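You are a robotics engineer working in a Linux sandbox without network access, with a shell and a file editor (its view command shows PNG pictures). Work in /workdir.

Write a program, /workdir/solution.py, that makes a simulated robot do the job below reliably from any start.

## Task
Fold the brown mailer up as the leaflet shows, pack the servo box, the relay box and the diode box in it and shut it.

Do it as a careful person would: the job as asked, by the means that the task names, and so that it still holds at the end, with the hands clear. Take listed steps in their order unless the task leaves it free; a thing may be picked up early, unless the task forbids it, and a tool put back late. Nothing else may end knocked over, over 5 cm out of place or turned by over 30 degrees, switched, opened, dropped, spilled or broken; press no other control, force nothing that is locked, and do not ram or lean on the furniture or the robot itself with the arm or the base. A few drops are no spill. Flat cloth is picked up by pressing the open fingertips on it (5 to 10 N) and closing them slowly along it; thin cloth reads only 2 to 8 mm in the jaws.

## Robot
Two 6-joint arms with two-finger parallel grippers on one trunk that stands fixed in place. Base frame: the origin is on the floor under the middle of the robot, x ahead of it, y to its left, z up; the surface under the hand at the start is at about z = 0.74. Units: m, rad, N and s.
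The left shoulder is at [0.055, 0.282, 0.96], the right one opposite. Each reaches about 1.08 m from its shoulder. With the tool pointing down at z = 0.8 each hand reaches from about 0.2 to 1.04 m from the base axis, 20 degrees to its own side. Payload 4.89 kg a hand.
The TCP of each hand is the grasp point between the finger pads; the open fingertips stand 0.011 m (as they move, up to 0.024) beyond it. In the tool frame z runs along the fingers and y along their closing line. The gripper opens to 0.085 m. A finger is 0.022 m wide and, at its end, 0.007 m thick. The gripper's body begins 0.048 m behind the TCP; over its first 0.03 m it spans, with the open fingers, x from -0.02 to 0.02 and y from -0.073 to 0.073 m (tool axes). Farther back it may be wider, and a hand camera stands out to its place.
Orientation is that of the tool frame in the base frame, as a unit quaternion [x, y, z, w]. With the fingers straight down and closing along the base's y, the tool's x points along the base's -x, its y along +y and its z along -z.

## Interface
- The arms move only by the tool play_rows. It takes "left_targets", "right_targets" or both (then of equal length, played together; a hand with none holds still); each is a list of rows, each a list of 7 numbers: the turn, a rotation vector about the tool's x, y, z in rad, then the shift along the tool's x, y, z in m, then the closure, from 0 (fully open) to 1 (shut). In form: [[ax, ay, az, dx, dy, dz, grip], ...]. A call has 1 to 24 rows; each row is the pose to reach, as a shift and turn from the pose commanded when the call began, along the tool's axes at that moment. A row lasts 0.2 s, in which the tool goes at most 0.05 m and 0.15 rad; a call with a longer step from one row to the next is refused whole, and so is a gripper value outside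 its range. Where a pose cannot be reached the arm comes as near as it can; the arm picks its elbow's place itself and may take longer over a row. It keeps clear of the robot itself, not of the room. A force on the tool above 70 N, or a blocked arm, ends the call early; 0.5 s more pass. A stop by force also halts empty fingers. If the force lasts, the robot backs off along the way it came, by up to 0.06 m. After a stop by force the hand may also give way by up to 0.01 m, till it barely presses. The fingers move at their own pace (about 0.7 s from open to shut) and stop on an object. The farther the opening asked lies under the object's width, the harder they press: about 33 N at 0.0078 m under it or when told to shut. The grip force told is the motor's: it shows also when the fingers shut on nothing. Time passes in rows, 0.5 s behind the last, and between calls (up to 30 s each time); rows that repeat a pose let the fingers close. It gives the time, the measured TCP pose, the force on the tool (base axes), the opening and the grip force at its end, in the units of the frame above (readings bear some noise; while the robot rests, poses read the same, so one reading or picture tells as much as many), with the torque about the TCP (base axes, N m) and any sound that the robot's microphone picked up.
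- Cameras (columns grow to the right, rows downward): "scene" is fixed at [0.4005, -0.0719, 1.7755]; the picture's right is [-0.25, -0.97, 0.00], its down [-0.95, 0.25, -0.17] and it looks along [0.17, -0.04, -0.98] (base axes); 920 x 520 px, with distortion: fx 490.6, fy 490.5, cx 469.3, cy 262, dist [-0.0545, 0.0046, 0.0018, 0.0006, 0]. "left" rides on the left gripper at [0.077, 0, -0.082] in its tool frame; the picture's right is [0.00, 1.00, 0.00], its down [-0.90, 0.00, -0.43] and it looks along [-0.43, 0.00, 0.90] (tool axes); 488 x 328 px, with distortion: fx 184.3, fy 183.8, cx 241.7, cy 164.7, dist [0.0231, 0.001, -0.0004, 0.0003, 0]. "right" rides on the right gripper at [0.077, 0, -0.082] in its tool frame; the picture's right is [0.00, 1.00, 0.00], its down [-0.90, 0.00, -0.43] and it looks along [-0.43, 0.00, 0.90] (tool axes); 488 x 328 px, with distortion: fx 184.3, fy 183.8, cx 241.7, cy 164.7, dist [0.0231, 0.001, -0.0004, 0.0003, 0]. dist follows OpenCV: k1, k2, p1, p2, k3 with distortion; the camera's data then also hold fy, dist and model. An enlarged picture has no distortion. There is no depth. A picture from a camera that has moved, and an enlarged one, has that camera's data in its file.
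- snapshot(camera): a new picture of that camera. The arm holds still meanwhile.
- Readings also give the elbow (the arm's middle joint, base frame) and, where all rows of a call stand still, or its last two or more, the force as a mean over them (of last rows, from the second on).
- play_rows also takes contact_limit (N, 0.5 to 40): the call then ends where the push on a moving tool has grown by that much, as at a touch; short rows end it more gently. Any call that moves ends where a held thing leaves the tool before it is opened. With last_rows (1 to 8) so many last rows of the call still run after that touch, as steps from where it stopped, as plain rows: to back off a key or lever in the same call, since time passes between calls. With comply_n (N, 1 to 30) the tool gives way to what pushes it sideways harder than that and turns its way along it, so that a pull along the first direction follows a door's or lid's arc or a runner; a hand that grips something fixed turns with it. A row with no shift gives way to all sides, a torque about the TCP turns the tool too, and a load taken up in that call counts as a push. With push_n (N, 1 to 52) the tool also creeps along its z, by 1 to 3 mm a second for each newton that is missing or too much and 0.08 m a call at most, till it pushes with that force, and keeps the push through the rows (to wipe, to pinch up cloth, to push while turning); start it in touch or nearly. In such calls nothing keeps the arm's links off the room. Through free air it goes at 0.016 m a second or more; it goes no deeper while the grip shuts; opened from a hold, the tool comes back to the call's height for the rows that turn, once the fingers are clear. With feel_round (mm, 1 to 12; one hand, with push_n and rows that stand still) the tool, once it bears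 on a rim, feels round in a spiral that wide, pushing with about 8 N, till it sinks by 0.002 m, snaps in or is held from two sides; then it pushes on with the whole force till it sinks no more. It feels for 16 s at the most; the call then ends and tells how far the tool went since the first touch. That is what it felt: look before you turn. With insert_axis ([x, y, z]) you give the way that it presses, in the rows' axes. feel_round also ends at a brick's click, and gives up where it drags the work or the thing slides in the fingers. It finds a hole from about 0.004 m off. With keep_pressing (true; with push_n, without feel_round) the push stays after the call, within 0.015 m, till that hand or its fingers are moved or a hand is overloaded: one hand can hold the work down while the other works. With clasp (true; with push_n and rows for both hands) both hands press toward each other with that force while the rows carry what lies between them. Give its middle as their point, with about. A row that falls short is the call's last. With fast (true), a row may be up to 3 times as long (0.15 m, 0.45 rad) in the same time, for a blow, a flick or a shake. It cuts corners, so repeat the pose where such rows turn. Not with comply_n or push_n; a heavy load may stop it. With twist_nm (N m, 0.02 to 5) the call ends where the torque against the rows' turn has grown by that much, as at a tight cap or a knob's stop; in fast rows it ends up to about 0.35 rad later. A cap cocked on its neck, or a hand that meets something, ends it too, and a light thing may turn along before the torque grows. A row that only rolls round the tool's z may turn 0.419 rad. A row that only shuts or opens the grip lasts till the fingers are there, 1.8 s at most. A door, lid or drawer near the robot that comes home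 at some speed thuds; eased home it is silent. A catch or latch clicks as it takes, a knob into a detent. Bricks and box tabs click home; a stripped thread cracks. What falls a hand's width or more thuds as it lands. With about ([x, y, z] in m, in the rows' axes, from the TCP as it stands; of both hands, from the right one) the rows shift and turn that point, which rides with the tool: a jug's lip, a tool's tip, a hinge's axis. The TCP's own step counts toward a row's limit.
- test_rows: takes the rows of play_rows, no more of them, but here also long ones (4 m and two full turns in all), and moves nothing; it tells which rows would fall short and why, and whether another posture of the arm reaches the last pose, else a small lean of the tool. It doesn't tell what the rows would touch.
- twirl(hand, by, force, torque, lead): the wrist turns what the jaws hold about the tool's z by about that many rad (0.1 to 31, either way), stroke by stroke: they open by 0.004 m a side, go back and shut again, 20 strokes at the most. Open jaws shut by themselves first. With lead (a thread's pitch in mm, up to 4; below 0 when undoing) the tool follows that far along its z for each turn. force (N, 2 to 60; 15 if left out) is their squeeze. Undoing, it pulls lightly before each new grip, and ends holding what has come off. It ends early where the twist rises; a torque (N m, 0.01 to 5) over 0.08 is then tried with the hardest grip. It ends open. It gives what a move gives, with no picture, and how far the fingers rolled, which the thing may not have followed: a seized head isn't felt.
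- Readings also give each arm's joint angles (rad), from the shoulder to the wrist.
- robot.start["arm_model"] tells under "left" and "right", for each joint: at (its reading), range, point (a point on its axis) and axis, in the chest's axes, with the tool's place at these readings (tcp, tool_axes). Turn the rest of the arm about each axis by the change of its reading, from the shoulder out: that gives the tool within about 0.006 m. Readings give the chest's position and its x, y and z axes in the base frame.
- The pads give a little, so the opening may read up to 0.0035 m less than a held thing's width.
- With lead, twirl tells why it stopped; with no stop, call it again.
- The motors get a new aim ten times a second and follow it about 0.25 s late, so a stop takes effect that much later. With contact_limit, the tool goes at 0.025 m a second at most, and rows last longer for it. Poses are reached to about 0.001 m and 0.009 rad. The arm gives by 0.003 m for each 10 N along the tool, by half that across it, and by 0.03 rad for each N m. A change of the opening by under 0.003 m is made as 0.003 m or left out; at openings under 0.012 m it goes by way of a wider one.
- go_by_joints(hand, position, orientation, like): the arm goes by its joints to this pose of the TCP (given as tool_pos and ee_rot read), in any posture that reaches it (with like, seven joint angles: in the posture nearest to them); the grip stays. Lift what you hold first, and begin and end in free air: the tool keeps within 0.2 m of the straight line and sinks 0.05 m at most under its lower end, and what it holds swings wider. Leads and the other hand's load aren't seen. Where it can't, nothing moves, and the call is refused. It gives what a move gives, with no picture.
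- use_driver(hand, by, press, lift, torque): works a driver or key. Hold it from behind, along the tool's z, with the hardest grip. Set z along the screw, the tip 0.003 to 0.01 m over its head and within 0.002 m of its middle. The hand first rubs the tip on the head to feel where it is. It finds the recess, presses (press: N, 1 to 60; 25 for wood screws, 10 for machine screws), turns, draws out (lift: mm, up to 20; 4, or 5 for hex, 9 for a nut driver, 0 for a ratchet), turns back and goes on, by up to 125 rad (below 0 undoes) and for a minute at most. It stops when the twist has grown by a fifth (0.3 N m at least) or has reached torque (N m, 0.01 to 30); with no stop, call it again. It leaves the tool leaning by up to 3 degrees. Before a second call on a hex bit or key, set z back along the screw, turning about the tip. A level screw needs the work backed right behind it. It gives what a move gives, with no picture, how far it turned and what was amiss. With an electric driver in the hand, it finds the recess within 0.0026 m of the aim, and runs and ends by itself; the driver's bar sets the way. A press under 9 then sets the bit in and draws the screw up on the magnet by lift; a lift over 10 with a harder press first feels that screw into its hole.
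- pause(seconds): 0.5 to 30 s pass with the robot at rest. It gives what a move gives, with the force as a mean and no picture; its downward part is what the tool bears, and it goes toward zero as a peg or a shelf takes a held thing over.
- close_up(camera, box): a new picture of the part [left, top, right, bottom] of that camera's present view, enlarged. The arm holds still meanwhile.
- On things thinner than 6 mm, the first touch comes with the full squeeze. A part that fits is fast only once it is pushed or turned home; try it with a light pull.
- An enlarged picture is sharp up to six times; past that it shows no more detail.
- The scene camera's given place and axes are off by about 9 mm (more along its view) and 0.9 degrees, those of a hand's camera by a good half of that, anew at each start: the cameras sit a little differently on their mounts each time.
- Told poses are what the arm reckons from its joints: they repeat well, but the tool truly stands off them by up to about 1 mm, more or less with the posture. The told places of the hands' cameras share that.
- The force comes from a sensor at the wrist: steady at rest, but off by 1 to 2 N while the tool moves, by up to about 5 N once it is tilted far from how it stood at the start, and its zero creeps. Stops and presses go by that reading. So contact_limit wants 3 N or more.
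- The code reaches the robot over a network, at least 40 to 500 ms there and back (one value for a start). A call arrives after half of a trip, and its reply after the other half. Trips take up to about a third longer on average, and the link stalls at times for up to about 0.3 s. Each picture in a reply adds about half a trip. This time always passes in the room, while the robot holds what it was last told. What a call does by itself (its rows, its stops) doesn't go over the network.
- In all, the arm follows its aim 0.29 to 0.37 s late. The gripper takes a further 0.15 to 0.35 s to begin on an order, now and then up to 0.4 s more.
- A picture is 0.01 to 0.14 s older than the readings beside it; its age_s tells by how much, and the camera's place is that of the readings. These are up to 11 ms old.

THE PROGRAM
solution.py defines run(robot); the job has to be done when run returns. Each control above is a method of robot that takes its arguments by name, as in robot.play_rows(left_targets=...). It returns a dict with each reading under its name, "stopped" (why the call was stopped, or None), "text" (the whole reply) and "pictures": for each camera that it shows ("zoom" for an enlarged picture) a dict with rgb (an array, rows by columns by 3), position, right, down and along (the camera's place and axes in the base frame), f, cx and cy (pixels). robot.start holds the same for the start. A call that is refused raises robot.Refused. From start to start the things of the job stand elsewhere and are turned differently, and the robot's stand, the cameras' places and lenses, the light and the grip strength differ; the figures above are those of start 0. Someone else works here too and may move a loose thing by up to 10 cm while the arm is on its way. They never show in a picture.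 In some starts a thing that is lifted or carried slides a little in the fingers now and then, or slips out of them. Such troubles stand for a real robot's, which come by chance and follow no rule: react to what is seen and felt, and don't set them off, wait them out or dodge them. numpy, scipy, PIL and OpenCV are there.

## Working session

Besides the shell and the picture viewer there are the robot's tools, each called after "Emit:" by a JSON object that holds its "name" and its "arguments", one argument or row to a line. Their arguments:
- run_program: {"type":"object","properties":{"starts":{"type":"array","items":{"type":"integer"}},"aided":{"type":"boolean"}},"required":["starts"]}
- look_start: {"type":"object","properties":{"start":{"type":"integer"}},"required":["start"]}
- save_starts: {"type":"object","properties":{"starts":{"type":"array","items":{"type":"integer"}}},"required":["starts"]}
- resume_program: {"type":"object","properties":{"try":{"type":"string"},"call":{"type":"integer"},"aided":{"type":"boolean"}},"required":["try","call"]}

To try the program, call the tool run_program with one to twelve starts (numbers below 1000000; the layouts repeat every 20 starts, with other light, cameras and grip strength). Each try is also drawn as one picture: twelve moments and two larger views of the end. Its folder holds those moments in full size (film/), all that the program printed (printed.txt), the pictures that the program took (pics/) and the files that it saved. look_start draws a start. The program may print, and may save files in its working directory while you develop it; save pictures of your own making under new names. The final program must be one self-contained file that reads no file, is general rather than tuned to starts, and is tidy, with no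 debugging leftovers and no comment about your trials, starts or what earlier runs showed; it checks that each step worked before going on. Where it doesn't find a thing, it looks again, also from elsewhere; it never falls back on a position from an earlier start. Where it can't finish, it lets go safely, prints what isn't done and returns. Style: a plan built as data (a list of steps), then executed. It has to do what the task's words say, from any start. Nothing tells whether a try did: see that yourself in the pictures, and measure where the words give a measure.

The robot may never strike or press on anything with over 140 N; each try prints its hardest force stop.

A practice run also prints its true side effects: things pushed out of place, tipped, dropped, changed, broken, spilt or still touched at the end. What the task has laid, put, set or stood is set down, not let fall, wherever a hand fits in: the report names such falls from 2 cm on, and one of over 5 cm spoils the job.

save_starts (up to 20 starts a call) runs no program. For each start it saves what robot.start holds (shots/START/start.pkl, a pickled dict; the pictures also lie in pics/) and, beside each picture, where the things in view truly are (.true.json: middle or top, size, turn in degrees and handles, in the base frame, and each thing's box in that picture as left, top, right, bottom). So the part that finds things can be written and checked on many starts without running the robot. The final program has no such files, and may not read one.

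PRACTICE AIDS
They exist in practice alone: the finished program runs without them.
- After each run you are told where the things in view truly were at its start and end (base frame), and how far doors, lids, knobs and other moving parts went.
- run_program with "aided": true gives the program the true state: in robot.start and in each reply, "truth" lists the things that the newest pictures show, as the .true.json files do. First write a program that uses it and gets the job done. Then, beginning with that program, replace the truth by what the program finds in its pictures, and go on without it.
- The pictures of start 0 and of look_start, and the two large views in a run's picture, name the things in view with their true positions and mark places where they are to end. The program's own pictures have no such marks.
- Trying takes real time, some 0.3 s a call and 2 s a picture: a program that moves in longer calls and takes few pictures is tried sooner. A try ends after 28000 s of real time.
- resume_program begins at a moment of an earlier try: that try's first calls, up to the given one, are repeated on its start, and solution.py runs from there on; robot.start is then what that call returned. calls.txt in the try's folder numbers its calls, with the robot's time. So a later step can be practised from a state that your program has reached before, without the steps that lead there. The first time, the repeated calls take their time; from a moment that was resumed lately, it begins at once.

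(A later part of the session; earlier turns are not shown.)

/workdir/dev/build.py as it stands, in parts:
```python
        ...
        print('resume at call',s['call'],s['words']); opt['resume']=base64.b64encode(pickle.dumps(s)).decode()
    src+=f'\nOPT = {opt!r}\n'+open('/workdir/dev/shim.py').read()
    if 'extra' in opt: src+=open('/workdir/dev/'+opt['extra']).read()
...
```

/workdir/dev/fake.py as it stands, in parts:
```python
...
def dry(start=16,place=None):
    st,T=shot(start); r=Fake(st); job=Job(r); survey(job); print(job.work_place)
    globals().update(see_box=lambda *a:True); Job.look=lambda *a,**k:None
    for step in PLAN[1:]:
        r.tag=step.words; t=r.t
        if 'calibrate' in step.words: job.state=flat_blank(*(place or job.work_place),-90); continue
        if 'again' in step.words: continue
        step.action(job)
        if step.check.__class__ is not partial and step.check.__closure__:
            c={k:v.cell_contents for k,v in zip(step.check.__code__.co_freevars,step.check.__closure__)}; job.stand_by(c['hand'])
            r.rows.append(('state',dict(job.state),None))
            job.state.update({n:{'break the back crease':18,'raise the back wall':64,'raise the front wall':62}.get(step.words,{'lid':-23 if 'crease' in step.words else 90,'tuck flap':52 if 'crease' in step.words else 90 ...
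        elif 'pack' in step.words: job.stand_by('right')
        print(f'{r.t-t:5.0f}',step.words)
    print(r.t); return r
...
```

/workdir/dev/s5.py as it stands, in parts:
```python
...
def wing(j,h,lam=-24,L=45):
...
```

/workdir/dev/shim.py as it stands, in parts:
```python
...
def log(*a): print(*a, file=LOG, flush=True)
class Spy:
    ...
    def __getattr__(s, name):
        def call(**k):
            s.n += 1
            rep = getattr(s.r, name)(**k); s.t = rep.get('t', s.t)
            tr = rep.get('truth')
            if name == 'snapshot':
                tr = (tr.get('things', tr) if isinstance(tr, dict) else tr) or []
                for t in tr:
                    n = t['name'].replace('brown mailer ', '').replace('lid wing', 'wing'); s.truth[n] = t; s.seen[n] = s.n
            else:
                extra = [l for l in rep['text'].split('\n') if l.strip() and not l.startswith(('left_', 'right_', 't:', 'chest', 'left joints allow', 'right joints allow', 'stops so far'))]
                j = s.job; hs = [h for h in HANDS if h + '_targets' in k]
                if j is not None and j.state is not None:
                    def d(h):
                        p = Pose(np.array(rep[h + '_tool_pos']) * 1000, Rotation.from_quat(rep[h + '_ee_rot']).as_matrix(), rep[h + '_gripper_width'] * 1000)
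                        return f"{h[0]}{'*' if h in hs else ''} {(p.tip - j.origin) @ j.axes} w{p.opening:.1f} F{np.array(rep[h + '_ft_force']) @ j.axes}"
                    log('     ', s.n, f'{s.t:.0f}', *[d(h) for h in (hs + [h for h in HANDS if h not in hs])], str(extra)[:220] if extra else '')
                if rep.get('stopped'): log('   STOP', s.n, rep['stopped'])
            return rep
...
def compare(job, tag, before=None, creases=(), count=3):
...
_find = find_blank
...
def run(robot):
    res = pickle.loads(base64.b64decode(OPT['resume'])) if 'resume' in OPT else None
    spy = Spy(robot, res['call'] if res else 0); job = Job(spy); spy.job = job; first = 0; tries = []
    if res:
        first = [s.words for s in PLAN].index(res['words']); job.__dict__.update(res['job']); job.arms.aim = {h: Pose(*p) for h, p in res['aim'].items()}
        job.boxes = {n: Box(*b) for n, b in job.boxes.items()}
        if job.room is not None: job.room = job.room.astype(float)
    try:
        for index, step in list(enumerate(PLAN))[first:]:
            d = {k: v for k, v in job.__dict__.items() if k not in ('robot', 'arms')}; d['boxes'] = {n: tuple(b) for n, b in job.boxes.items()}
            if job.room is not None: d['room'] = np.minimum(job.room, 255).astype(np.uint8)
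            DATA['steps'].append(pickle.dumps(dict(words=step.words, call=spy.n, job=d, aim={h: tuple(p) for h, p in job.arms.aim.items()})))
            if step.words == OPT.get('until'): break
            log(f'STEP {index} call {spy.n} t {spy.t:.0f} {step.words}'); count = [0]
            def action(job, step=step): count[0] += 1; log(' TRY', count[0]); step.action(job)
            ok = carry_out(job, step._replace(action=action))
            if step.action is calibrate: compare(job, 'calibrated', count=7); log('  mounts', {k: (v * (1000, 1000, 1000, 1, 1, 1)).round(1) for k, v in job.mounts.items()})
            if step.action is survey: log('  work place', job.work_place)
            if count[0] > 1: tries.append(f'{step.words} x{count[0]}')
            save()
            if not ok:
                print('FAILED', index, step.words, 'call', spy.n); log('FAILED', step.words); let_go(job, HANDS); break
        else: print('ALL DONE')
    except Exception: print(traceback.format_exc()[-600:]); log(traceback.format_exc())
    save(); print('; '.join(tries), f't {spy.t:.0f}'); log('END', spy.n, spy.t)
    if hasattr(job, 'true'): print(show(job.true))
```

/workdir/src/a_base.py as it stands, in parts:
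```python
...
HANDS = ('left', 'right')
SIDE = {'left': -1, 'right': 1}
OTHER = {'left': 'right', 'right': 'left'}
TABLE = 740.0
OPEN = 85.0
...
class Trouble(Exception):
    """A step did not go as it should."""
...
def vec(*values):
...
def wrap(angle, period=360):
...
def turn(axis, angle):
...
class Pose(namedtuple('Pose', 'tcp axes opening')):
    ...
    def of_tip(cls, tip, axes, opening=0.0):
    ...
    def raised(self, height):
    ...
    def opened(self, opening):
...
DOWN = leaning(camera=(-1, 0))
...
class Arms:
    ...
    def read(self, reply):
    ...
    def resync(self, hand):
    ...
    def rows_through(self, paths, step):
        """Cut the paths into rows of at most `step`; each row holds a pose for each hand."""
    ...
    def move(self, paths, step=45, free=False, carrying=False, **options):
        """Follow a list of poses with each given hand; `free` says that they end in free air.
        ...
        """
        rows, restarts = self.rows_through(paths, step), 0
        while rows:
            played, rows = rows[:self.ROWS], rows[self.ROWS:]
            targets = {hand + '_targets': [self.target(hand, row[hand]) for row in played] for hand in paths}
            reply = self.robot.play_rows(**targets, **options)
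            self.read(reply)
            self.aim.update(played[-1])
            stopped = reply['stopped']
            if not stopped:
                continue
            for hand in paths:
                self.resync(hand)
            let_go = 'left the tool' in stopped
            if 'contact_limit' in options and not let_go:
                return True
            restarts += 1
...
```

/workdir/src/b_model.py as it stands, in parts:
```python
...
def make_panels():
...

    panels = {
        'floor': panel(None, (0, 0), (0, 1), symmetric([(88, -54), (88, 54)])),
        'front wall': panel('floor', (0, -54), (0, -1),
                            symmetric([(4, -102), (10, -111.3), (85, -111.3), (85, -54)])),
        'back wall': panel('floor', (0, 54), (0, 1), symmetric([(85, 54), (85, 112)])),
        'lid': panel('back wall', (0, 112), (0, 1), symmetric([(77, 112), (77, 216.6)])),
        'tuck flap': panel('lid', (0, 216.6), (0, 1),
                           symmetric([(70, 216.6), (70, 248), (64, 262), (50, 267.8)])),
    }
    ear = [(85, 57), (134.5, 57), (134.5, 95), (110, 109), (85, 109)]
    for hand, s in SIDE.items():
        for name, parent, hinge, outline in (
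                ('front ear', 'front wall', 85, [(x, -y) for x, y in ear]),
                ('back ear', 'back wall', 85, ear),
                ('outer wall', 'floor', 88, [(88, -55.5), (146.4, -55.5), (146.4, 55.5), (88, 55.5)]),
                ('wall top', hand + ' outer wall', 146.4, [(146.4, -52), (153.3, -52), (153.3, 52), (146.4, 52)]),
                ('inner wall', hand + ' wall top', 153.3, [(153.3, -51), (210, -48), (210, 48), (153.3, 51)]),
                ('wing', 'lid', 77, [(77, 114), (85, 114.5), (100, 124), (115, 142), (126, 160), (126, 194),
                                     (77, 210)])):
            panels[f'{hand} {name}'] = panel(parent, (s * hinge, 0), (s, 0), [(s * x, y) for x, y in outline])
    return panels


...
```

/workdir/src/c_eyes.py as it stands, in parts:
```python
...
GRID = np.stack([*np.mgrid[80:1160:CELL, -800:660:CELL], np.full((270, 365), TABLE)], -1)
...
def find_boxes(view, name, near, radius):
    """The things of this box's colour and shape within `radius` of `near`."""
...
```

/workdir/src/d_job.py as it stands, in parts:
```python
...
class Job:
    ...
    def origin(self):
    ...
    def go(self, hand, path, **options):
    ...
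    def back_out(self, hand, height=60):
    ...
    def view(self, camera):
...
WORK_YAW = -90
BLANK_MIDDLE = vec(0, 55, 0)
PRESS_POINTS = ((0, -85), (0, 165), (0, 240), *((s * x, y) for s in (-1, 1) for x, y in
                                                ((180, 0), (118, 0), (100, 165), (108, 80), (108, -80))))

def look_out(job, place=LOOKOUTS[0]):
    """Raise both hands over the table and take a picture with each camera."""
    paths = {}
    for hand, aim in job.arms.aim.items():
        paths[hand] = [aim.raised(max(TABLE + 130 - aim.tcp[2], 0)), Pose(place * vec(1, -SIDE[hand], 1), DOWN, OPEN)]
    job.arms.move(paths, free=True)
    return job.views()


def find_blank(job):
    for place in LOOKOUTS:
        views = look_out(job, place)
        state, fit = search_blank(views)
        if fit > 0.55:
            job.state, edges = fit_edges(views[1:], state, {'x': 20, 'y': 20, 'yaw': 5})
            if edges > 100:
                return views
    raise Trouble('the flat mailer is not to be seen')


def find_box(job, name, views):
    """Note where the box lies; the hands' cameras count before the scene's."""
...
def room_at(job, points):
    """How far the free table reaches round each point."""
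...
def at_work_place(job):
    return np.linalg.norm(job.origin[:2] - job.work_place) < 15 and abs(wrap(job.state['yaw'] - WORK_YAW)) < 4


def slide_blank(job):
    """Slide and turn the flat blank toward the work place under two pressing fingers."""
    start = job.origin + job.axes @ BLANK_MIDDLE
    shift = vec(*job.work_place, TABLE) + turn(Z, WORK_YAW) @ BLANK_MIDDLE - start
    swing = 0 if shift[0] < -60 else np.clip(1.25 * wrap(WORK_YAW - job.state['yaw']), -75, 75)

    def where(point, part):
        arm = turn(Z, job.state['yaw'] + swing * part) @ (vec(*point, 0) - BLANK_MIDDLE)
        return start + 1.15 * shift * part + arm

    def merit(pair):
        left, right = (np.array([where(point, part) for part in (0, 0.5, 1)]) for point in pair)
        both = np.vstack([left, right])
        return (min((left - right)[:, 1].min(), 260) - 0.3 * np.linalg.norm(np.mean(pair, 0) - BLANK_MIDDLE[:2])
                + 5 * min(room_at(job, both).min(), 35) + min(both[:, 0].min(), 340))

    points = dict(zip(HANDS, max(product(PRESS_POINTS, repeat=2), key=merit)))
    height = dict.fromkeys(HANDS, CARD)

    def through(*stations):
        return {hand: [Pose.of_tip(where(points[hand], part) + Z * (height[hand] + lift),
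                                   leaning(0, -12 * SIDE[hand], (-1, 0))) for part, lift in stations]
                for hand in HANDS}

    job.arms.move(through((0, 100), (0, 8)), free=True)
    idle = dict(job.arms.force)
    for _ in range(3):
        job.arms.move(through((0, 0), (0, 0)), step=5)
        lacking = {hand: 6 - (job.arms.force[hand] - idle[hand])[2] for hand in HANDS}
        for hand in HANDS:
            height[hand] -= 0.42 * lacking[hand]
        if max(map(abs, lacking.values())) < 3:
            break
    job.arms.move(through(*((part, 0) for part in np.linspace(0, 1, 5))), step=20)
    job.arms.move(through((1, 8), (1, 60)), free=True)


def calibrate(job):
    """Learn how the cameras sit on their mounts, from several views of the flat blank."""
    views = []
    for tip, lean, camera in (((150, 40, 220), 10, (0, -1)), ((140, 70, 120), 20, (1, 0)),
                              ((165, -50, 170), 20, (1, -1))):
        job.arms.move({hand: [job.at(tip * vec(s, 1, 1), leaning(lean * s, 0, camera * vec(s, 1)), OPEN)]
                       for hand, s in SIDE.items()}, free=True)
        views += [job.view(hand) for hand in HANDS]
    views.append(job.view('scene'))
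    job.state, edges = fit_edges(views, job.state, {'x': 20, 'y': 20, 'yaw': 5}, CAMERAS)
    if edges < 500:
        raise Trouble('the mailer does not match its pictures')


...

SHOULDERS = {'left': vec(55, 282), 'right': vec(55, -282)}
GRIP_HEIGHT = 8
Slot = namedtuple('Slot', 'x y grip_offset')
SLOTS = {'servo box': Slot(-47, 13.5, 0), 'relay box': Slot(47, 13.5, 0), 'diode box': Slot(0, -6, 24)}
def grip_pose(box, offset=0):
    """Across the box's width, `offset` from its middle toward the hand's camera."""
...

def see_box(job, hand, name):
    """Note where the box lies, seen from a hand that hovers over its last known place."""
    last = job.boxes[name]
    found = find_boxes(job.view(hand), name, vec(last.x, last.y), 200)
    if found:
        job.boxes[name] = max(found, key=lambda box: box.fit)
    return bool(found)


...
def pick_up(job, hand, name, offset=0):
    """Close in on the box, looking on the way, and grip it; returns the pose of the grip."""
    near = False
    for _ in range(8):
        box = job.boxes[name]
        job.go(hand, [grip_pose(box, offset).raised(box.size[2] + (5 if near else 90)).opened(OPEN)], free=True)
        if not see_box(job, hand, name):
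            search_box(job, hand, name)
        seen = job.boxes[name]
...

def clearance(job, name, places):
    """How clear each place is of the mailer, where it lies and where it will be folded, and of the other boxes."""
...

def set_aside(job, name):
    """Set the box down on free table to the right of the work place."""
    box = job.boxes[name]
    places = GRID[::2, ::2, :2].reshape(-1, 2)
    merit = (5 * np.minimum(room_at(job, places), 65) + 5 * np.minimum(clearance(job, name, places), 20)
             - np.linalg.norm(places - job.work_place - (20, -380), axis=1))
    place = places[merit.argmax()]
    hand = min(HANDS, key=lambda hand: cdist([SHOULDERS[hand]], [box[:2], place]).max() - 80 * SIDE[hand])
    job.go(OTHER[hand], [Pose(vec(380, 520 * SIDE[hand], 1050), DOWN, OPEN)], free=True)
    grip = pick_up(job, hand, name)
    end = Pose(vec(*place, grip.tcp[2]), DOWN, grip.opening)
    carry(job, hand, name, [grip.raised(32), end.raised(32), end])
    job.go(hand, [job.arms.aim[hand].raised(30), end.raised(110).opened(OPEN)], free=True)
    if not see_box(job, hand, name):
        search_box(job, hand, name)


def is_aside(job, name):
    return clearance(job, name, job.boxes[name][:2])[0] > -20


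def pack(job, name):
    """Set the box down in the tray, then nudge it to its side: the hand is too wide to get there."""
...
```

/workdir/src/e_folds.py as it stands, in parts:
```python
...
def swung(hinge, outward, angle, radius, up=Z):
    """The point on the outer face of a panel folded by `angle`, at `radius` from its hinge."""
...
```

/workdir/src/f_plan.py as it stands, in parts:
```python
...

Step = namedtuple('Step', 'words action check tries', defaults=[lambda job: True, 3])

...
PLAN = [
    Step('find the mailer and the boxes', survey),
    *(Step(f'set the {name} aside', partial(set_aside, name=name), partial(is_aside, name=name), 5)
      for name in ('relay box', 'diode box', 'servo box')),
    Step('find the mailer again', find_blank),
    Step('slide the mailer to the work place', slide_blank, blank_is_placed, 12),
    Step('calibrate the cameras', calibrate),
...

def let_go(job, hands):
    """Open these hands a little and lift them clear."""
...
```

View /workdir/v/m.png

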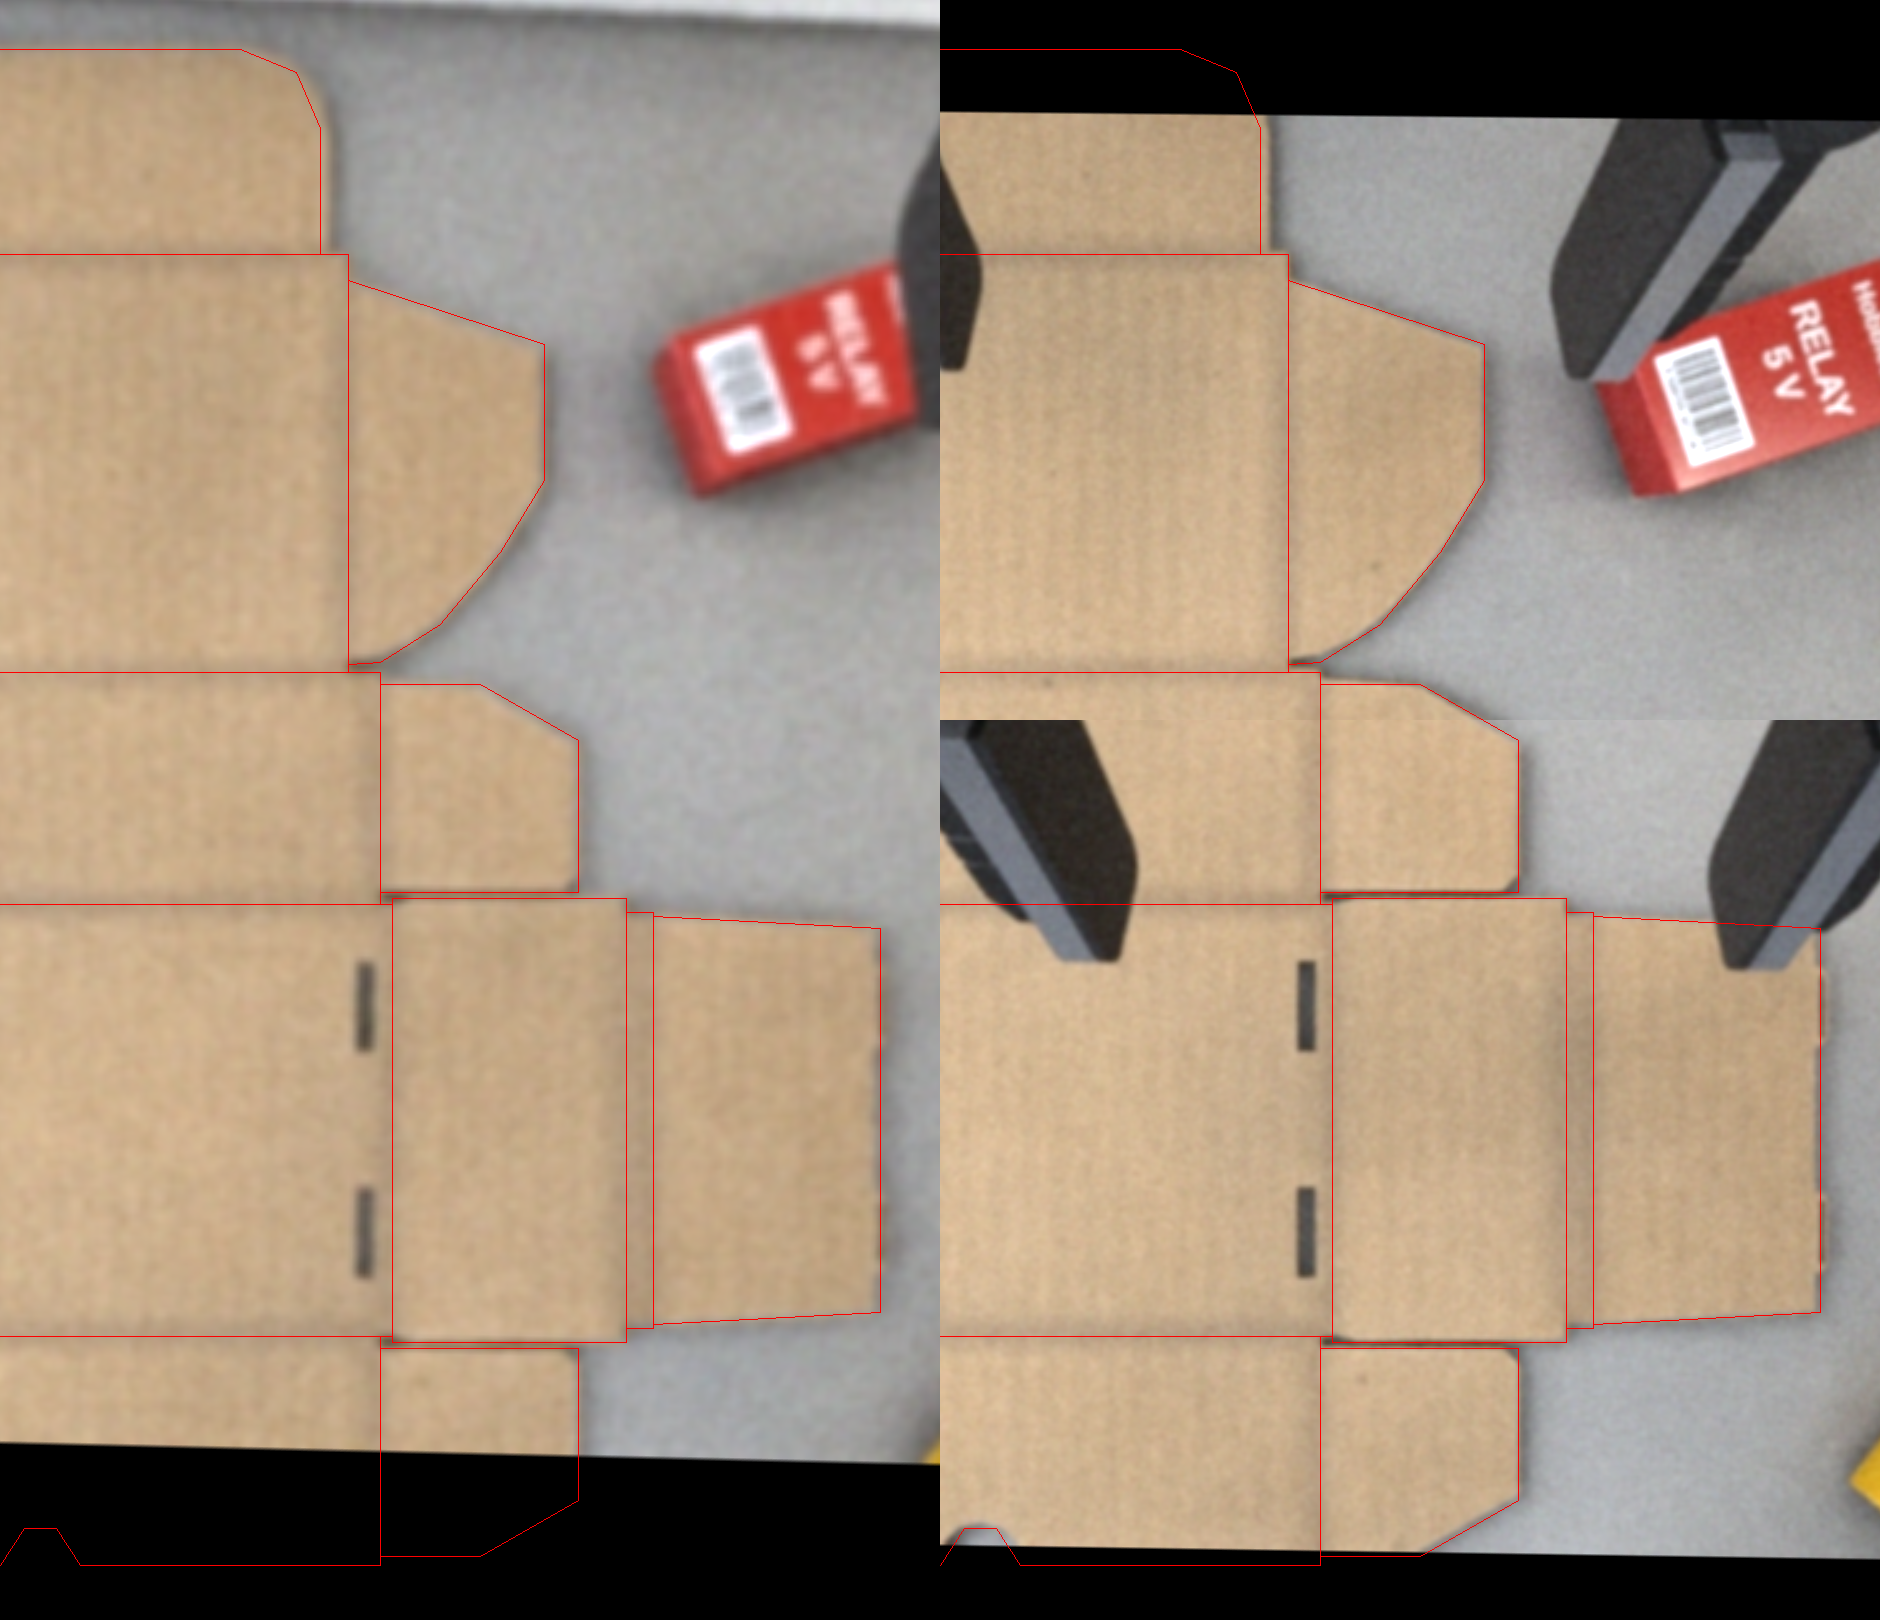

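```bash
cd /workdir; cat > dev/ed.py <<'E'
def sub(f,a,b):
    p='/workdir/'+f; s=open(p).read(); assert s.count(a)==1,(f,a,s.count(a)); open(p,'w').write(s.replace(a,b))
def between(f,a,b,new):
    """replace from a up to (not including) b; b=None: to the end"""
    p='/workdir/'+f; s=open(p).read(); assert s.count(a)==1,(f,a,s.count(a)); i=s.index(a); j=s.index(b,i+1) if b else len(s); open(p,'w').write(s[:i]+new+s[j:])
E
python3 - <<'E'
exec(open('/workdir/dev/ed.py').read())
sub('src/b_model.py',"[(70, 216.6), (70, 248), (64, 262), (50, 267.8)]","[(72.5, 216.6), (72.5, 250), (66, 262), (52, 267.8)]")
sub('src/b_model.py',"(134.5, 95), (110, 109), (85, 109)]","(134.5, 95.5), (110, 109.7), (85, 110.6)]")
sub('src/b_model.py',"(210, -48), (210, 48)","(209.3, -48), (209.3, 48)")
between('src/a_base.py',"            stopped = reply['stopped']",None,'''            short = re.search(r'out of reach.*?row (\\d+)', reply['text'])
            stopped = reply['stopped'] or short and short[0]
            if not stopped:
                continue
            for hand in paths:
                self.resync(hand)
            let_go = 'left the tool' in stopped
            if 'contact_limit' in options and not (let_go or short):
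                return True
            restarts += 1
            if restarts > 4 or not (short or let_go and not carrying):
                raise Trouble(stopped)
            rest = played[int(re.search(r'row (\\d+)', stopped)[1]) - let_go:] + rows
            rows = self.rows_through({hand: [row[hand] for row in rest] for hand in paths}, step)
        for hand, path in paths.items():
            if free or 'push_n' in options:
                self.resync(hand)
            miss = np.linalg.norm(self.measured[hand].tcp - path[-1].tcp)
            if miss > 30:
                raise Trouble(f'the {hand} arm fell {miss:.0f} mm short')
        return False
''')
f='src/d_job.py'
between(f,"PRESS_POINTS = ","\n\ndef look_out","NOTCH, NOTCH_MOUTH = vec(117.5, 122.3, 0), vec(136, 128, 0)\n")
between(f,"def slide_blank","def calibrate",'''def slide_blank(job):
    """Steer the flat blank toward the work place with a fingertip in each notch between ear and wing."""
    askew = wrap(job.state['yaw'] - WORK_YAW)
    swapped = abs(askew) > 92
    swing = (85 * np.sign(askew) if swapped else 0) - askew
    start = job.origin + job.axes @ BLANK_MIDDLE
    goal = vec(*job.work_place, TABLE) + turn(Z, WORK_YAW) @ BLANK_MIDDLE
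    height = dict.fromkeys(HANDS, 0.0)

    def steer(stations, **options):
        """Each station gives the right-hand notch's point, its lift, the blank's middle and how far it has swung."""
        paths = {hand: [] for hand in HANDS}
        for hand, (point, lift, middle, angle) in product(HANDS, stations):
            arm = point * (-SIDE[hand] if swapped else SIDE[hand], 1, 1) - BLANK_MIDDLE
            tip = middle + turn(Z, job.state['yaw'] + angle) @ arm + Z * (height[hand] + lift)
            paths[hand].append(Pose.of_tip(tip, DOWN))
        job.arms.move(paths, **options)

    steer([(NOTCH_MOUTH, 120, start, 0), (NOTCH_MOUTH, 8, start, 0)], free=True)
    steer([(NOTCH_MOUTH, -2, start, 0)], step=4)
    table = {hand: job.tip(hand)[2] for hand in HANDS}
    if max(table.values()) > 1.7:
        raise Trouble('a finger came down on the card')
    steer([(NOTCH_MOUTH, 1, start, 0), (NOTCH, 1, start, 0)], step=6)
    stations = [(middle, 0) for middle in np.linspace(start, goal, int(np.linalg.norm(goal - start) / 100) + 2)[1:]]
    stations += [(goal, angle) for angle in np.linspace(0, swing + 2 * np.sign(swing), int(abs(swing) / 10) + 2)[1:]]
    for first in range(0, len(stations), 3):
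        for hand in HANDS:
            height[hand] += table[hand] + 1.1 - job.tip(hand)[2]
        steer([(NOTCH, 1, *station) for station in stations[first:first + 3]], step=10)
    steer([(NOTCH_MOUTH, 8, *stations[-1]), (NOTCH_MOUTH, 60, *stations[-1])], step=15, free=True)


''')
between(f,"SHOULDERS = ","GRIP_HEIGHT","SHOULDERS = {'left': vec(55, 282), 'right': vec(55, -282)}\nREACH = 370, 800\n")
between(f,"def see_box","def clearance",'''def hover(job, name, height):
    """Look at the box from `height` above its top, and from farther off if it isn't there; returns the hand used."""
    box = job.boxes[name]
    place = vec(box.x, box.y)
    hand = 'right' if job.holds or np.linalg.norm(place - SHOULDERS['right']) < REACH[1] else 'left'
    aside = Pose(vec(380, 520 * SIDE[hand], 1050), DOWN, OPEN)
    if not job.holds and np.linalg.norm(job.arms.aim[OTHER[hand]].tcp - aside.tcp) > 20:
        job.go(OTHER[hand], [job.arms.aim[OTHER[hand]].raised(50), aside], free=True)
    job.go(hand, [grip_pose(box).raised(box.size[2] + height).opened(OPEN)], free=True)
    if see_box(job, hand, name):
        return hand
    for shift in ((-40, 0), (-100, -80), (-100, 80)):
        job.go(hand, [job.arms.aim[hand].raised(50), Pose(vec(*place + shift, TABLE + 290), DOWN, OPEN)], free=True)
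        if find_box(job, name, [job.view('scene'), job.view(hand)]):
            return hand
    raise Trouble(f'the {name} is not to be seen')


def see_box(job, hand, name):
    found = find_boxes(job.view(hand), name, job.boxes[name][:2], 200)
    if found:
        job.boxes[name] = max(found, key=lambda box: box.fit)
    return bool(found)


def pick_up(job, name, offset=0):
    """Close in on the box, looking on the way, and grip it; returns the hand and the pose of its grip."""
    near = False
    for _ in range(8):
        expected = job.boxes[name]
        hand = hover(job, name, 20 if near else 90)
        box = job.boxes[name]
        stayed = np.hypot(box.x - expected.x, box.y - expected.y) < (8 if near else 40)
        if near and stayed:
            break
        near = stayed
    else:
        raise Trouble(f'the {name} keeps moving')
    width = box.size[0]
    grip = grip_pose(box, offset).opened(width + 24)
    job.go(hand, [grip.raised(box.size[2])])
    if job.go(hand, [grip], contact_limit=10):
        raise Trouble(f'the fingers came down on the {name}')
    grip = grip.opened(width - 8)
    job.go(hand, [grip])
    if abs(job.arms.measured[hand].opening - width) > 5:
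        raise Trouble(f'the fingers missed the {name}')
    return hand, grip


def carry(job, hand, name, path):
    """Carry the box along the path and set it down gently at its end."""
    end, box = path[-1], job.boxes[name]
    try:
        job.go(hand, [*path[:-1], end.raised(10)], step=30, carrying=True)
        if job.arms.measured[hand].opening < end.opening + 2:
            raise Trouble(f'the {name} slipped out of the fingers')
        job.go(hand, [end.raised(-1.5)], carrying=True, contact_limit=6)
    finally:
        x, y, _ = job.arms.measured[hand].tcp
        job.boxes[name] = box._replace(x=x, y=y, yaw=90)
    job.go(hand, [job.arms.aim[hand].opened(box.size[0] + 7)])


''')
between(f,"def set_aside","def pack",'''def set_aside(job, name):
    """Set the box down on free table to the right of the work place, or as near to there as the hand reaches."""
    hand, grip = pick_up(job, name)
    places = GRID[::2, ::2, :2].reshape(-1, 2)
    reach = cdist(places, [SHOULDERS[hand], SHOULDERS['right']])
    places = places[(reach.min(1) > REACH[0]) & (reach.max(1) < REACH[1])]
    merit = (5 * np.minimum(room_at(job, places), 60) + 5 * np.minimum(clearance(job, name, places), 15)
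             - np.linalg.norm(places - job.work_place - (20, -380), axis=1))
    end = Pose(vec(*places[merit.argmax()], grip.tcp[2]), DOWN, grip.opening)
    carry(job, hand, name, [grip.raised(32), end.raised(32), end])
    job.back_out(hand)


def is_aside(job, name):
    hover(job, name, 90)
    return clearance(job, name, job.boxes[name][:2])[0] > -20


''')
sub(f,'''    box = job.boxes[name]
    job.go(hand, [grip_pose(box).raised(150).opened(OPEN)], free=True)
    grip = pick_up(job, hand, name, slot.grip_offset)
''','''    _, grip = pick_up(job, name, slot.grip_offset)
''')
f='src/f_plan.py'
sub(f,"defaults=[lambda job: True, 3]","defaults=[None, 3]")
sub(f,"blank_is_placed, 12)","blank_is_placed, 6)")
between(f,"def let_go","def run",'''def let_go(job, hand):
    """Set down a box that the hand holds, open the fingers and lift them clear."""
    job.holds.pop(hand, None)
    with suppress(Trouble, job.robot.Refused):
        aim, opening = job.arms.aim[hand], job.arms.measured[hand].opening
        if opening > max(aim.opening + 4, 15):
            job.go(hand, [aim.raised(TABLE + 2 - aim.tip[2])], contact_limit=6)
        job.go(hand, [job.arms.aim[hand].opened(min(opening + 10, OPEN))])
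        job.back_out(hand, max(TABLE + 130 - job.arms.aim[hand].tip[2], 20))


def succeeds(job, step, part):
    """Run a step's action or check; after trouble, free the hands that don't hold the mailer down."""
    try:
        return part(job) is not False
    except (Trouble, job.robot.Refused) as trouble:
        print(f'Trouble in "{step.words}": {trouble}')
        for hand in HANDS:
            if hand not in job.holds:
                let_go(job, hand)
        return False


def carry_out(job, step):
    for _ in range(step.tries):
        done = succeeds(job, step, step.action)
        if succeeds(job, step, step.check) if step.check else done:
            return True
    return False


''')
sub(f,"            let_go(job, HANDS)\n","            for hand in HANDS:\n                let_go(job, hand)\n")
sub('src/d_job.py',"return clearance(job, name, job.boxes[name][:2])[0] > -20","return bool(clearance(job, name, job.boxes[name][:2]) > -20)")
sub('src/d_job.py',"    return np.linalg.norm(job.origin[:2] - job.work_place) < 15 and abs(wrap(job.state['yaw'] - WORK_YAW)) < 4","    return bool(np.linalg.norm(job.origin[:2] - job.work_place) < 20 and abs(wrap(job.state['yaw'] - WORK_YAW)) < 5)")
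sub('dev/shim.py',"let_go(job, HANDS); break","[let_go(job, h) for h in HANDS]; break")
sub('dev/shim.py',"def find_blank(job):\n    v = _find(job); compare(job, 'blank'); return v","def find_blank(job):\n    v = _find(job); compare(job, 'blank'); return v\nPLAN = [s._replace(action=find_blank) if s.action is _find else s for s in PLAN]")
sub('dev/shim.py',"log('     ', s.n","log('    ', s.n")
sub('dev/shim.py',"str(extra)[:220] if extra else ''","str(extra)[:170] if extra and not rep.get('stopped') else ''")
sub('dev/shim.py',"log('   STOP', s.n, rep['stopped'])","log('   STOP', s.n, rep['stopped'][:90])")
E
sed -i "s/step.check.__class__ is not partial and step.check.__closure__/step.check and step.check.__class__ is not partial and step.check.__closure__/" dev/fake.py; python3 dev/fake.py | tail -22 | head -4; python3 dev/build.py truth=1
```

```text
   14 slide the mailer to the work place
   25 raise the front wall
   28 break the back crease
   17 raise the back wall
```

Emit:
{"name": "run_program", "arguments": {
  "starts": [0,12,16],
  "aided": true
}}

```text
start 0: the program ran to its end; ended at 192 s after 113 calls; force stops 0; side effects: none; picture: runs/036_start0/film.png
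truly, at the start (base frame, m): brown mailer middle [0.5, 0.003, 0.741], turned 60.0 degrees; servo box middle [0.686, 0.195, 0.75], turned -132.0 degrees; brown mailer inside top [0.496, 0.005, 0.743], turned 60.0 degrees; relay box middle [0.629, -0.172, 0.75], turned -85.0 degrees; diode box middle [0.833, -0.203, 0.75], turned -136.0 degrees; brown mailer right inner wall middle [0.592, 0.16, 0.741], turned to 0.0 degrees (shut 90.0, open 0.0); brown mailer right wall top middle [0.576, 0.132, 0.741], turned to 0.0 degrees (shut 90.0, open 0.0); brown mailer right outer wall middle [0.559, 0.104, 0.741], turned to -0.0 degrees (shut 90.0, open 0.0); brown mailer right back ear middle [0.484, 0.138, 0.741], turned to 0.0 degrees (shut 90.0, open 0.0); brown mailer right lid wing middle [0.407, 0.171, 0.741], turned to 0.0 degrees (shut 90.0, open 0.0); brown mailer right front ear middle [0.625, 0.055, 0.741], turned to -0.0 degrees (shut 90.0, open 0.0); brown mailer back wall middle [0.428, 0.045, 0.741], turned to -0.0 degrees (shut 90.0, open 0.0); mailer leaflet middle [0.902, 0.082, 0.873], turned -80.0 degrees; brown mailer lid middle [0.358, 0.086, 0.741], turned to -0.0 degrees (shut 90.0, open 0.0); brown mailer front wall middle [0.571, -0.039, 0.741], turned to 0.0 degrees (shut 90.0, open 0.0); brown mailer left front ear middle [0.515, -0.132, 0.741], turned to -0.0 degrees (shut 90.0, open 0.0)
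truly, at the end (base frame, m): brown mailer middle [0.473, -0.056, 0.742], turned -59.0 degrees; servo box middle [0.341, -0.528, 0.75], turned -90.0 degrees; brown mailer inside top [0.477, -0.054, 0.743], turned -59.0 degrees; relay box middle [0.46, -0.368, 0.75], turned -90.0 degrees; diode box middle [0.444, -0.48, 0.75], turned -90.0 degrees; brown mailer right front ear middle [0.459, -0.191, 0.742], turned to 0.0 degrees (shut 90.0, open 0.0); brown mailer right inner wall middle [0.566, -0.212, 0.742], turned to -0.0 degrees (shut 90.0, open 0.0); brown mailer right wall top middle [0.55, -0.184, 0.742], turned to 0.5 degrees (shut 90.0, open 0.0); brown mailer right outer wall middle [0.534, -0.156, 0.742], turned to -0.0 degrees (shut 90.0, open 0.0); brown mailer front wall middle [0.402, -0.098, 0.742], turned to 0.0 degrees (shut 90.0, open 0.0); brown mailer left inner wall middle [0.38, 0.1, 0.742], turned to -0.0 degrees (shut 90.0, open 0.0); brown mailer left wall top middle [0.396, 0.073, 0.742], turned to 0.0 degrees (shut 90.0, open 0.0); brown mailer left back ear middle [0.488, 0.079, 0.742], turned to 0.2 degrees (shut 90.0, open 0.0); brown mailer left lid wing middle [0.565, 0.113, 0.742], turned to 0.0 degrees (shut 90.0, open 0.0); brown mailer left outer wall middle [0.413, 0.045, 0.742], turned to 0.0 degrees (shut 90.0, open 0.0); brown mailer right back ear middle [0.599, -0.107, 0.742], turned to 0.0 degrees (shut 90.0, open 0.0)
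truly, parts that move: brown mailer right inner wall turns from 90 (shut) to 0 (open) degrees: 0 at the start, 0 to 0 on the way, -0 at the end; brown mailer right wall top turns from 90 (shut) to 0 (open) degrees: 0 at the start, 0 to 0.5 on the way, 0.5 at the end; brown mailer right outer wall turns from 90 (shut) to 0 (open) degrees: -0 at the start, -0 to -0 on the way, -0 at the end; brown mailer right back ear turns from 90 (shut) to 0 (open) degrees: 0 at the start, -0.1 to 0.1 on the way, 0 at the end; brown mailer right lid wing turns from 90 (shut) to 0 (open) degrees: 0 at the start, 0 to 0.1 on the way, 0.1 at the end; brown mailer right front ear turns from 90 (shut) to 0 (open) degrees: -0 at the start, -0 to -0 on the way, 0 at the end; brown mailer back wall turns from 90 (shut) to 0 (open) degrees: -0 at the start, -0.1 to -0 on the way, 0 at the end; brown mailer lid turns from 90 (shut) to 0 (open) degrees: -0 at the start, -0 to 0.1 on the way, -0 at the end
FAILED 5 slide the mailer to the work place call 109
slide the mailer to the work place x6 t 191
(473.3,-55.5,-59.1)

start 12: the program ran to its end; ended at 141 s after 118 calls; force stops 0; side effects: none; picture: runs/036_start12/film.png
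truly, at the start (base frame, m): brown mailer middle [0.661, -0.079, 0.741], turned 45.0 degrees; servo box middle [0.858, 0.205, 0.75], turned -126.0 degrees; brown mailer inside top [0.658, -0.076, 0.743], turned 45.0 degrees; relay box middle [0.579, -0.308, 0.75], turned -28.0 degrees; diode box middle [0.87, -0.124, 0.75], turned -80.0 degrees; brown mailer left inner wall middle [0.532, -0.207, 0.741], turned to 0.0 degrees (shut 90.0, open 0.0); brown mailer left front ear middle [0.641, -0.214, 0.741], turned to -0.0 degrees (shut 90.0, open 0.0); brown mailer left wall top middle [0.554, -0.184, 0.741], turned to 0.0 degrees (shut 90.0, open 0.0); brown mailer left outer wall middle [0.577, -0.162, 0.741], turned to -0.0 degrees (shut 90.0, open 0.0); brown mailer tuck flap middle [0.491, 0.093, 0.741], turned to -0.0 degrees (shut 90.0, open 0.0); brown mailer right lid wing middle [0.616, 0.107, 0.741], turned to 0.0 degrees (shut 90.0, open 0.0); brown mailer lid middle [0.546, 0.038, 0.741], turned to -0.0 degrees (shut 90.0, open 0.0); brown mailer right back ear middle [0.681, 0.055, 0.741], turned to 0.0 degrees (shut 90.0, open 0.0); brown mailer back wall middle [0.603, -0.02, 0.741], turned to -0.0 degrees (shut 90.0, open 0.0); brown mailer left lid wing middle [0.475, -0.03, 0.741], turned to 0.0 degrees (shut 90.0, open 0.0); brown mailer left back ear middle [0.527, -0.097, 0.741], turned to 0.0 degrees (shut 90.0, open 0.0)
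truly, at the end (base frame, m): brown mailer middle [0.661, -0.079, 0.741], turned 45.0 degrees; servo box middle [0.858, 0.205, 0.75], turned -126.0 degrees; brown mailer inside top [0.658, -0.076, 0.743], turned 45.0 degrees; relay box middle [0.523, -0.384, 0.75], turned -90.0 degrees; diode box middle [0.87, -0.124, 0.75], turned -80.0 degrees; brown mailer right front ear middle [0.796, -0.061, 0.741], turned to -0.0 degrees (shut 90.0, open 0.0); brown mailer front wall middle [0.719, -0.138, 0.741], turned to 0.0 degrees (shut 90.0, open 0.0); brown mailer right outer wall middle [0.745, 0.003, 0.741], turned to -0.0 degrees (shut 90.0, open 0.0); brown mailer right wall top middle [0.768, 0.026, 0.741], turned to 0.0 degrees (shut 90.0, open 0.0); brown mailer right inner wall middle [0.791, 0.048, 0.741], turned to 0.0 degrees (shut 90.0, open 0.0); brown mailer left front ear middle [0.641, -0.214, 0.741], turned to -0.0 degrees (shut 90.0, open 0.0); brown mailer right back ear middle [0.681, 0.055, 0.741], turned to 0.0 degrees (shut 90.0, open 0.0); brown mailer back wall middle [0.603, -0.02, 0.741], turned to -0.0 degrees (shut 90.0, open 0.0); mailer leaflet middle [1.074, 0.029, 0.873], turned -94.0 degrees; brown mailer left outer wall middle [0.577, -0.162, 0.741], turned to -0.0 degrees (shut 90.0, open 0.0); brown mailer left wall top middle [0.554, -0.184, 0.741], turned to 0.0 degrees (shut 90.0, open 0.0)
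truly, parts that move: brown mailer left inner wall turns from 90 (shut) to 0 (open) degrees: 0 at the start, 0 to 0 on the way, 0 at the end; brown mailer left front ear turns from 90 (shut) to 0 (open) degrees: -0 at the start, -0 to -0 on the way, -0 at the end; brown mailer left wall top turns from 90 (shut) to 0 (open) degrees: 0 at the start, 0 to 0 on the way, 0 at the end; brown mailer left outer wall turns from 90 (shut) to 0 (open) degrees: -0 at the start, -0 to -0 on the way, -0 at the end; brown mailer tuck flap turns from 90 (shut) to 0 (open) degrees: -0 at the start, -0 to -0 on the way, -0 at the end; brown mailer right lid wing turns from 90 (shut) to 0 (open) degrees: 0 at the start, 0 to 0 on the way, 0 at the end; brown mailer lid turns from 90 (shut) to 0 (open) degrees: -0 at the start, -0 to -0 on the way, -0 at the end; brown mailer right back ear turns from 90 (shut) to 0 (open) degrees: 0 at the start, 0 to 0 on the way, 0 at the end
Trouble in "set the diode box aside": out of reach, approached as far as the arm can: row 1
Trouble in "set the diode box aside": out of reach, approached as far as the arm can: row 1
Trouble in "set the diode box aside": out of reach, approached as far as the arm can: row 1
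Trouble in "set the diode box aside": out of reach, approached as far as the arm can: row 1
Trouble in "set the diode box aside": out of reach, approached as far as the arm can: row 1
Trouble in "set the diode box aside": out of reach, approached as far as the arm can: row 1
Trouble in "set the diode box aside": out of reach, approached as far as the arm can: row 1
Trouble in "set the diode box aside": out of reach, approached as far as the arm can: row 1
Trouble in "set the diode box aside": out of reach, approached as far as the arm can: row 1
Trouble in "set the diode box aside": out of reach, approached as far as the arm can: row 1
FAILED 2 set the diode box aside call 114
set the diode box aside x5 t 141
(661.1,-79.2,44.6)

start 16: the program ran to its end; ended at 266 s after 183 calls; force stops 0; side effects: servo box was let fall 5 cm into its place; picture: runs/036_start16/film.png
truly, at the start (base frame, m): brown mailer middle [0.403, -0.027, 0.741], turned -130.0 degrees; servo box middle [0.584, 0.199, 0.75], turned -93.0 degrees; brown mailer inside top [0.406, -0.029, 0.743], turned -130.0 degrees; relay box middle [0.402, -0.273, 0.75], turned 152.0 degrees; diode box middle [0.574, -0.308, 0.75], turned 114.0 degrees; brown mailer left inner wall middle [0.519, 0.114, 0.741], turned to 0.0 degrees (shut 90.0, open 0.0); brown mailer left wall top middle [0.498, 0.089, 0.741], turned to 0.0 degrees (shut 90.0, open 0.0); brown mailer left outer wall middle [0.478, 0.064, 0.741], turned to -0.0 degrees (shut 90.0, open 0.0); brown mailer left back ear middle [0.535, 0.005, 0.741], turned to 0.0 degrees (shut 90.0, open 0.0); brown mailer left front ear middle [0.409, 0.109, 0.741], turned to -0.0 degrees (shut 90.0, open 0.0); brown mailer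 right lid wing middle [0.468, -0.207, 0.741], turned to 0.0 degrees (shut 90.0, open 0.0); brown mailer left lid wing middle [0.593, -0.056, 0.741], turned to 0.0 degrees (shut 90.0, open 0.0); brown mailer tuck flap middle [0.59, -0.181, 0.741], turned to -0.0 degrees (shut 90.0, open 0.0); brown mailer back wall middle [0.467, -0.079, 0.741], turned to -0.0 degrees (shut 90.0, open 0.0); brown mailer lid middle [0.53, -0.131, 0.741], turned to -0.0 degrees (shut 90.0, open 0.0); mailer leaflet middle [0.839, -0.036, 0.873], turned -69.0 degrees
truly, at the end (base frame, m): brown mailer middle [0.414, -0.056, 0.742], turned -90.0 degrees; servo box middle [0.324, -0.47, 0.75], turned -90.0 degrees; brown mailer inside top [0.418, -0.056, 0.743], turned -90.0 degrees; relay box middle [0.399, -0.44, 0.75], turned 90.0 degrees; diode box middle [0.4, -0.551, 0.75], turned 90.0 degrees; brown mailer left lid wing middle [0.493, 0.042, 0.85], turned to 0.6 degrees (shut 90.0, open 0.0); brown mailer left wall top middle [0.414, 0.093, 0.742], turned to -1.1 degrees (shut 90.0, open 0.0); brown mailer left front ear middle [0.347, 0.048, 0.769], turned to -32.8 degrees (shut 90.0, open 0.0); brown mailer left inner wall middle [0.414, 0.125, 0.742], turned to 1.1 degrees (shut 90.0, open 0.0); brown mailer left outer wall middle [0.414, 0.061, 0.742], turned to 0.0 degrees (shut 90.0, open 0.0); brown mailer left back ear middle [0.485, 0.05, 0.766], turned to -25.8 degrees (shut 90.0, open 0.0); brown mailer lid middle [0.493, -0.056, 0.849], turned to 0.9 degrees (shut 90.0, open 0.0); brown mailer right lid wing middle [0.493, -0.155, 0.85], turned to 0.1 degrees (shut 90.0, open 0.0); brown mailer right front ear middle [0.347, -0.161, 0.769], turned to -32.8 degrees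 (shut 90.0, open 0.0); brown mailer tuck flap middle [0.51, -0.056, 0.925], turned to 1.3 degrees (shut 90.0, open 0.0); brown mailer front wall middle [0.36, -0.056, 0.77], turned to 89.5 degrees (shut 90.0, open 0.0)
truly, parts that move: brown mailer left inner wall turns from 90 (shut) to 0 (open) degrees: 0 at the start, 0 to 1.3 on the way, 1.1 at the end; brown mailer left wall top turns from 90 (shut) to 0 (open) degrees: 0 at the start, -1.1 to 0.1 on the way, -1.1 at the end; brown mailer left outer wall turns from 90 (shut) to 0 (open) degrees: -0 at the start, -1 to 0.4 on the way, 0 at the end; brown mailer left back ear turns from 90 (shut) to 0 (open) degrees: 0 at the start, -51.5 to 0.2 on the way, -25.8 at the end; brown mailer left front ear turns from 90 (shut) to 0 (open) degrees: -0 at the start, -67.9 to -0 on the way, -32.8 at the end; brown mailer right lid wing turns from 90 (shut) to 0 (open) degrees: 0 at the start, -0.1 to 0.1 on the way, 0.1 at the end; brown mailer left lid wing turns from 90 (shut) to 0 (open) degrees: 0 at the start, 0 to 0.6 on the way, 0.6 at the end; brown mailer tuck flap turns from 90 (shut) to 0 (open) degrees: -0 at the start, -0 to 3 on the way, 1.3 at the end
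Trouble in "set the servo box aside": out of reach, approached as far as the arm can: row 1
FAILED 12 fold the right back ear in call 179
slide the mailer to the work place x2; fold the right back ear in x3 t 266
(414.0,-56.2,-90.0) FW=90 BW=76 LFE=-33 LBE=-26 RFE=-33
```

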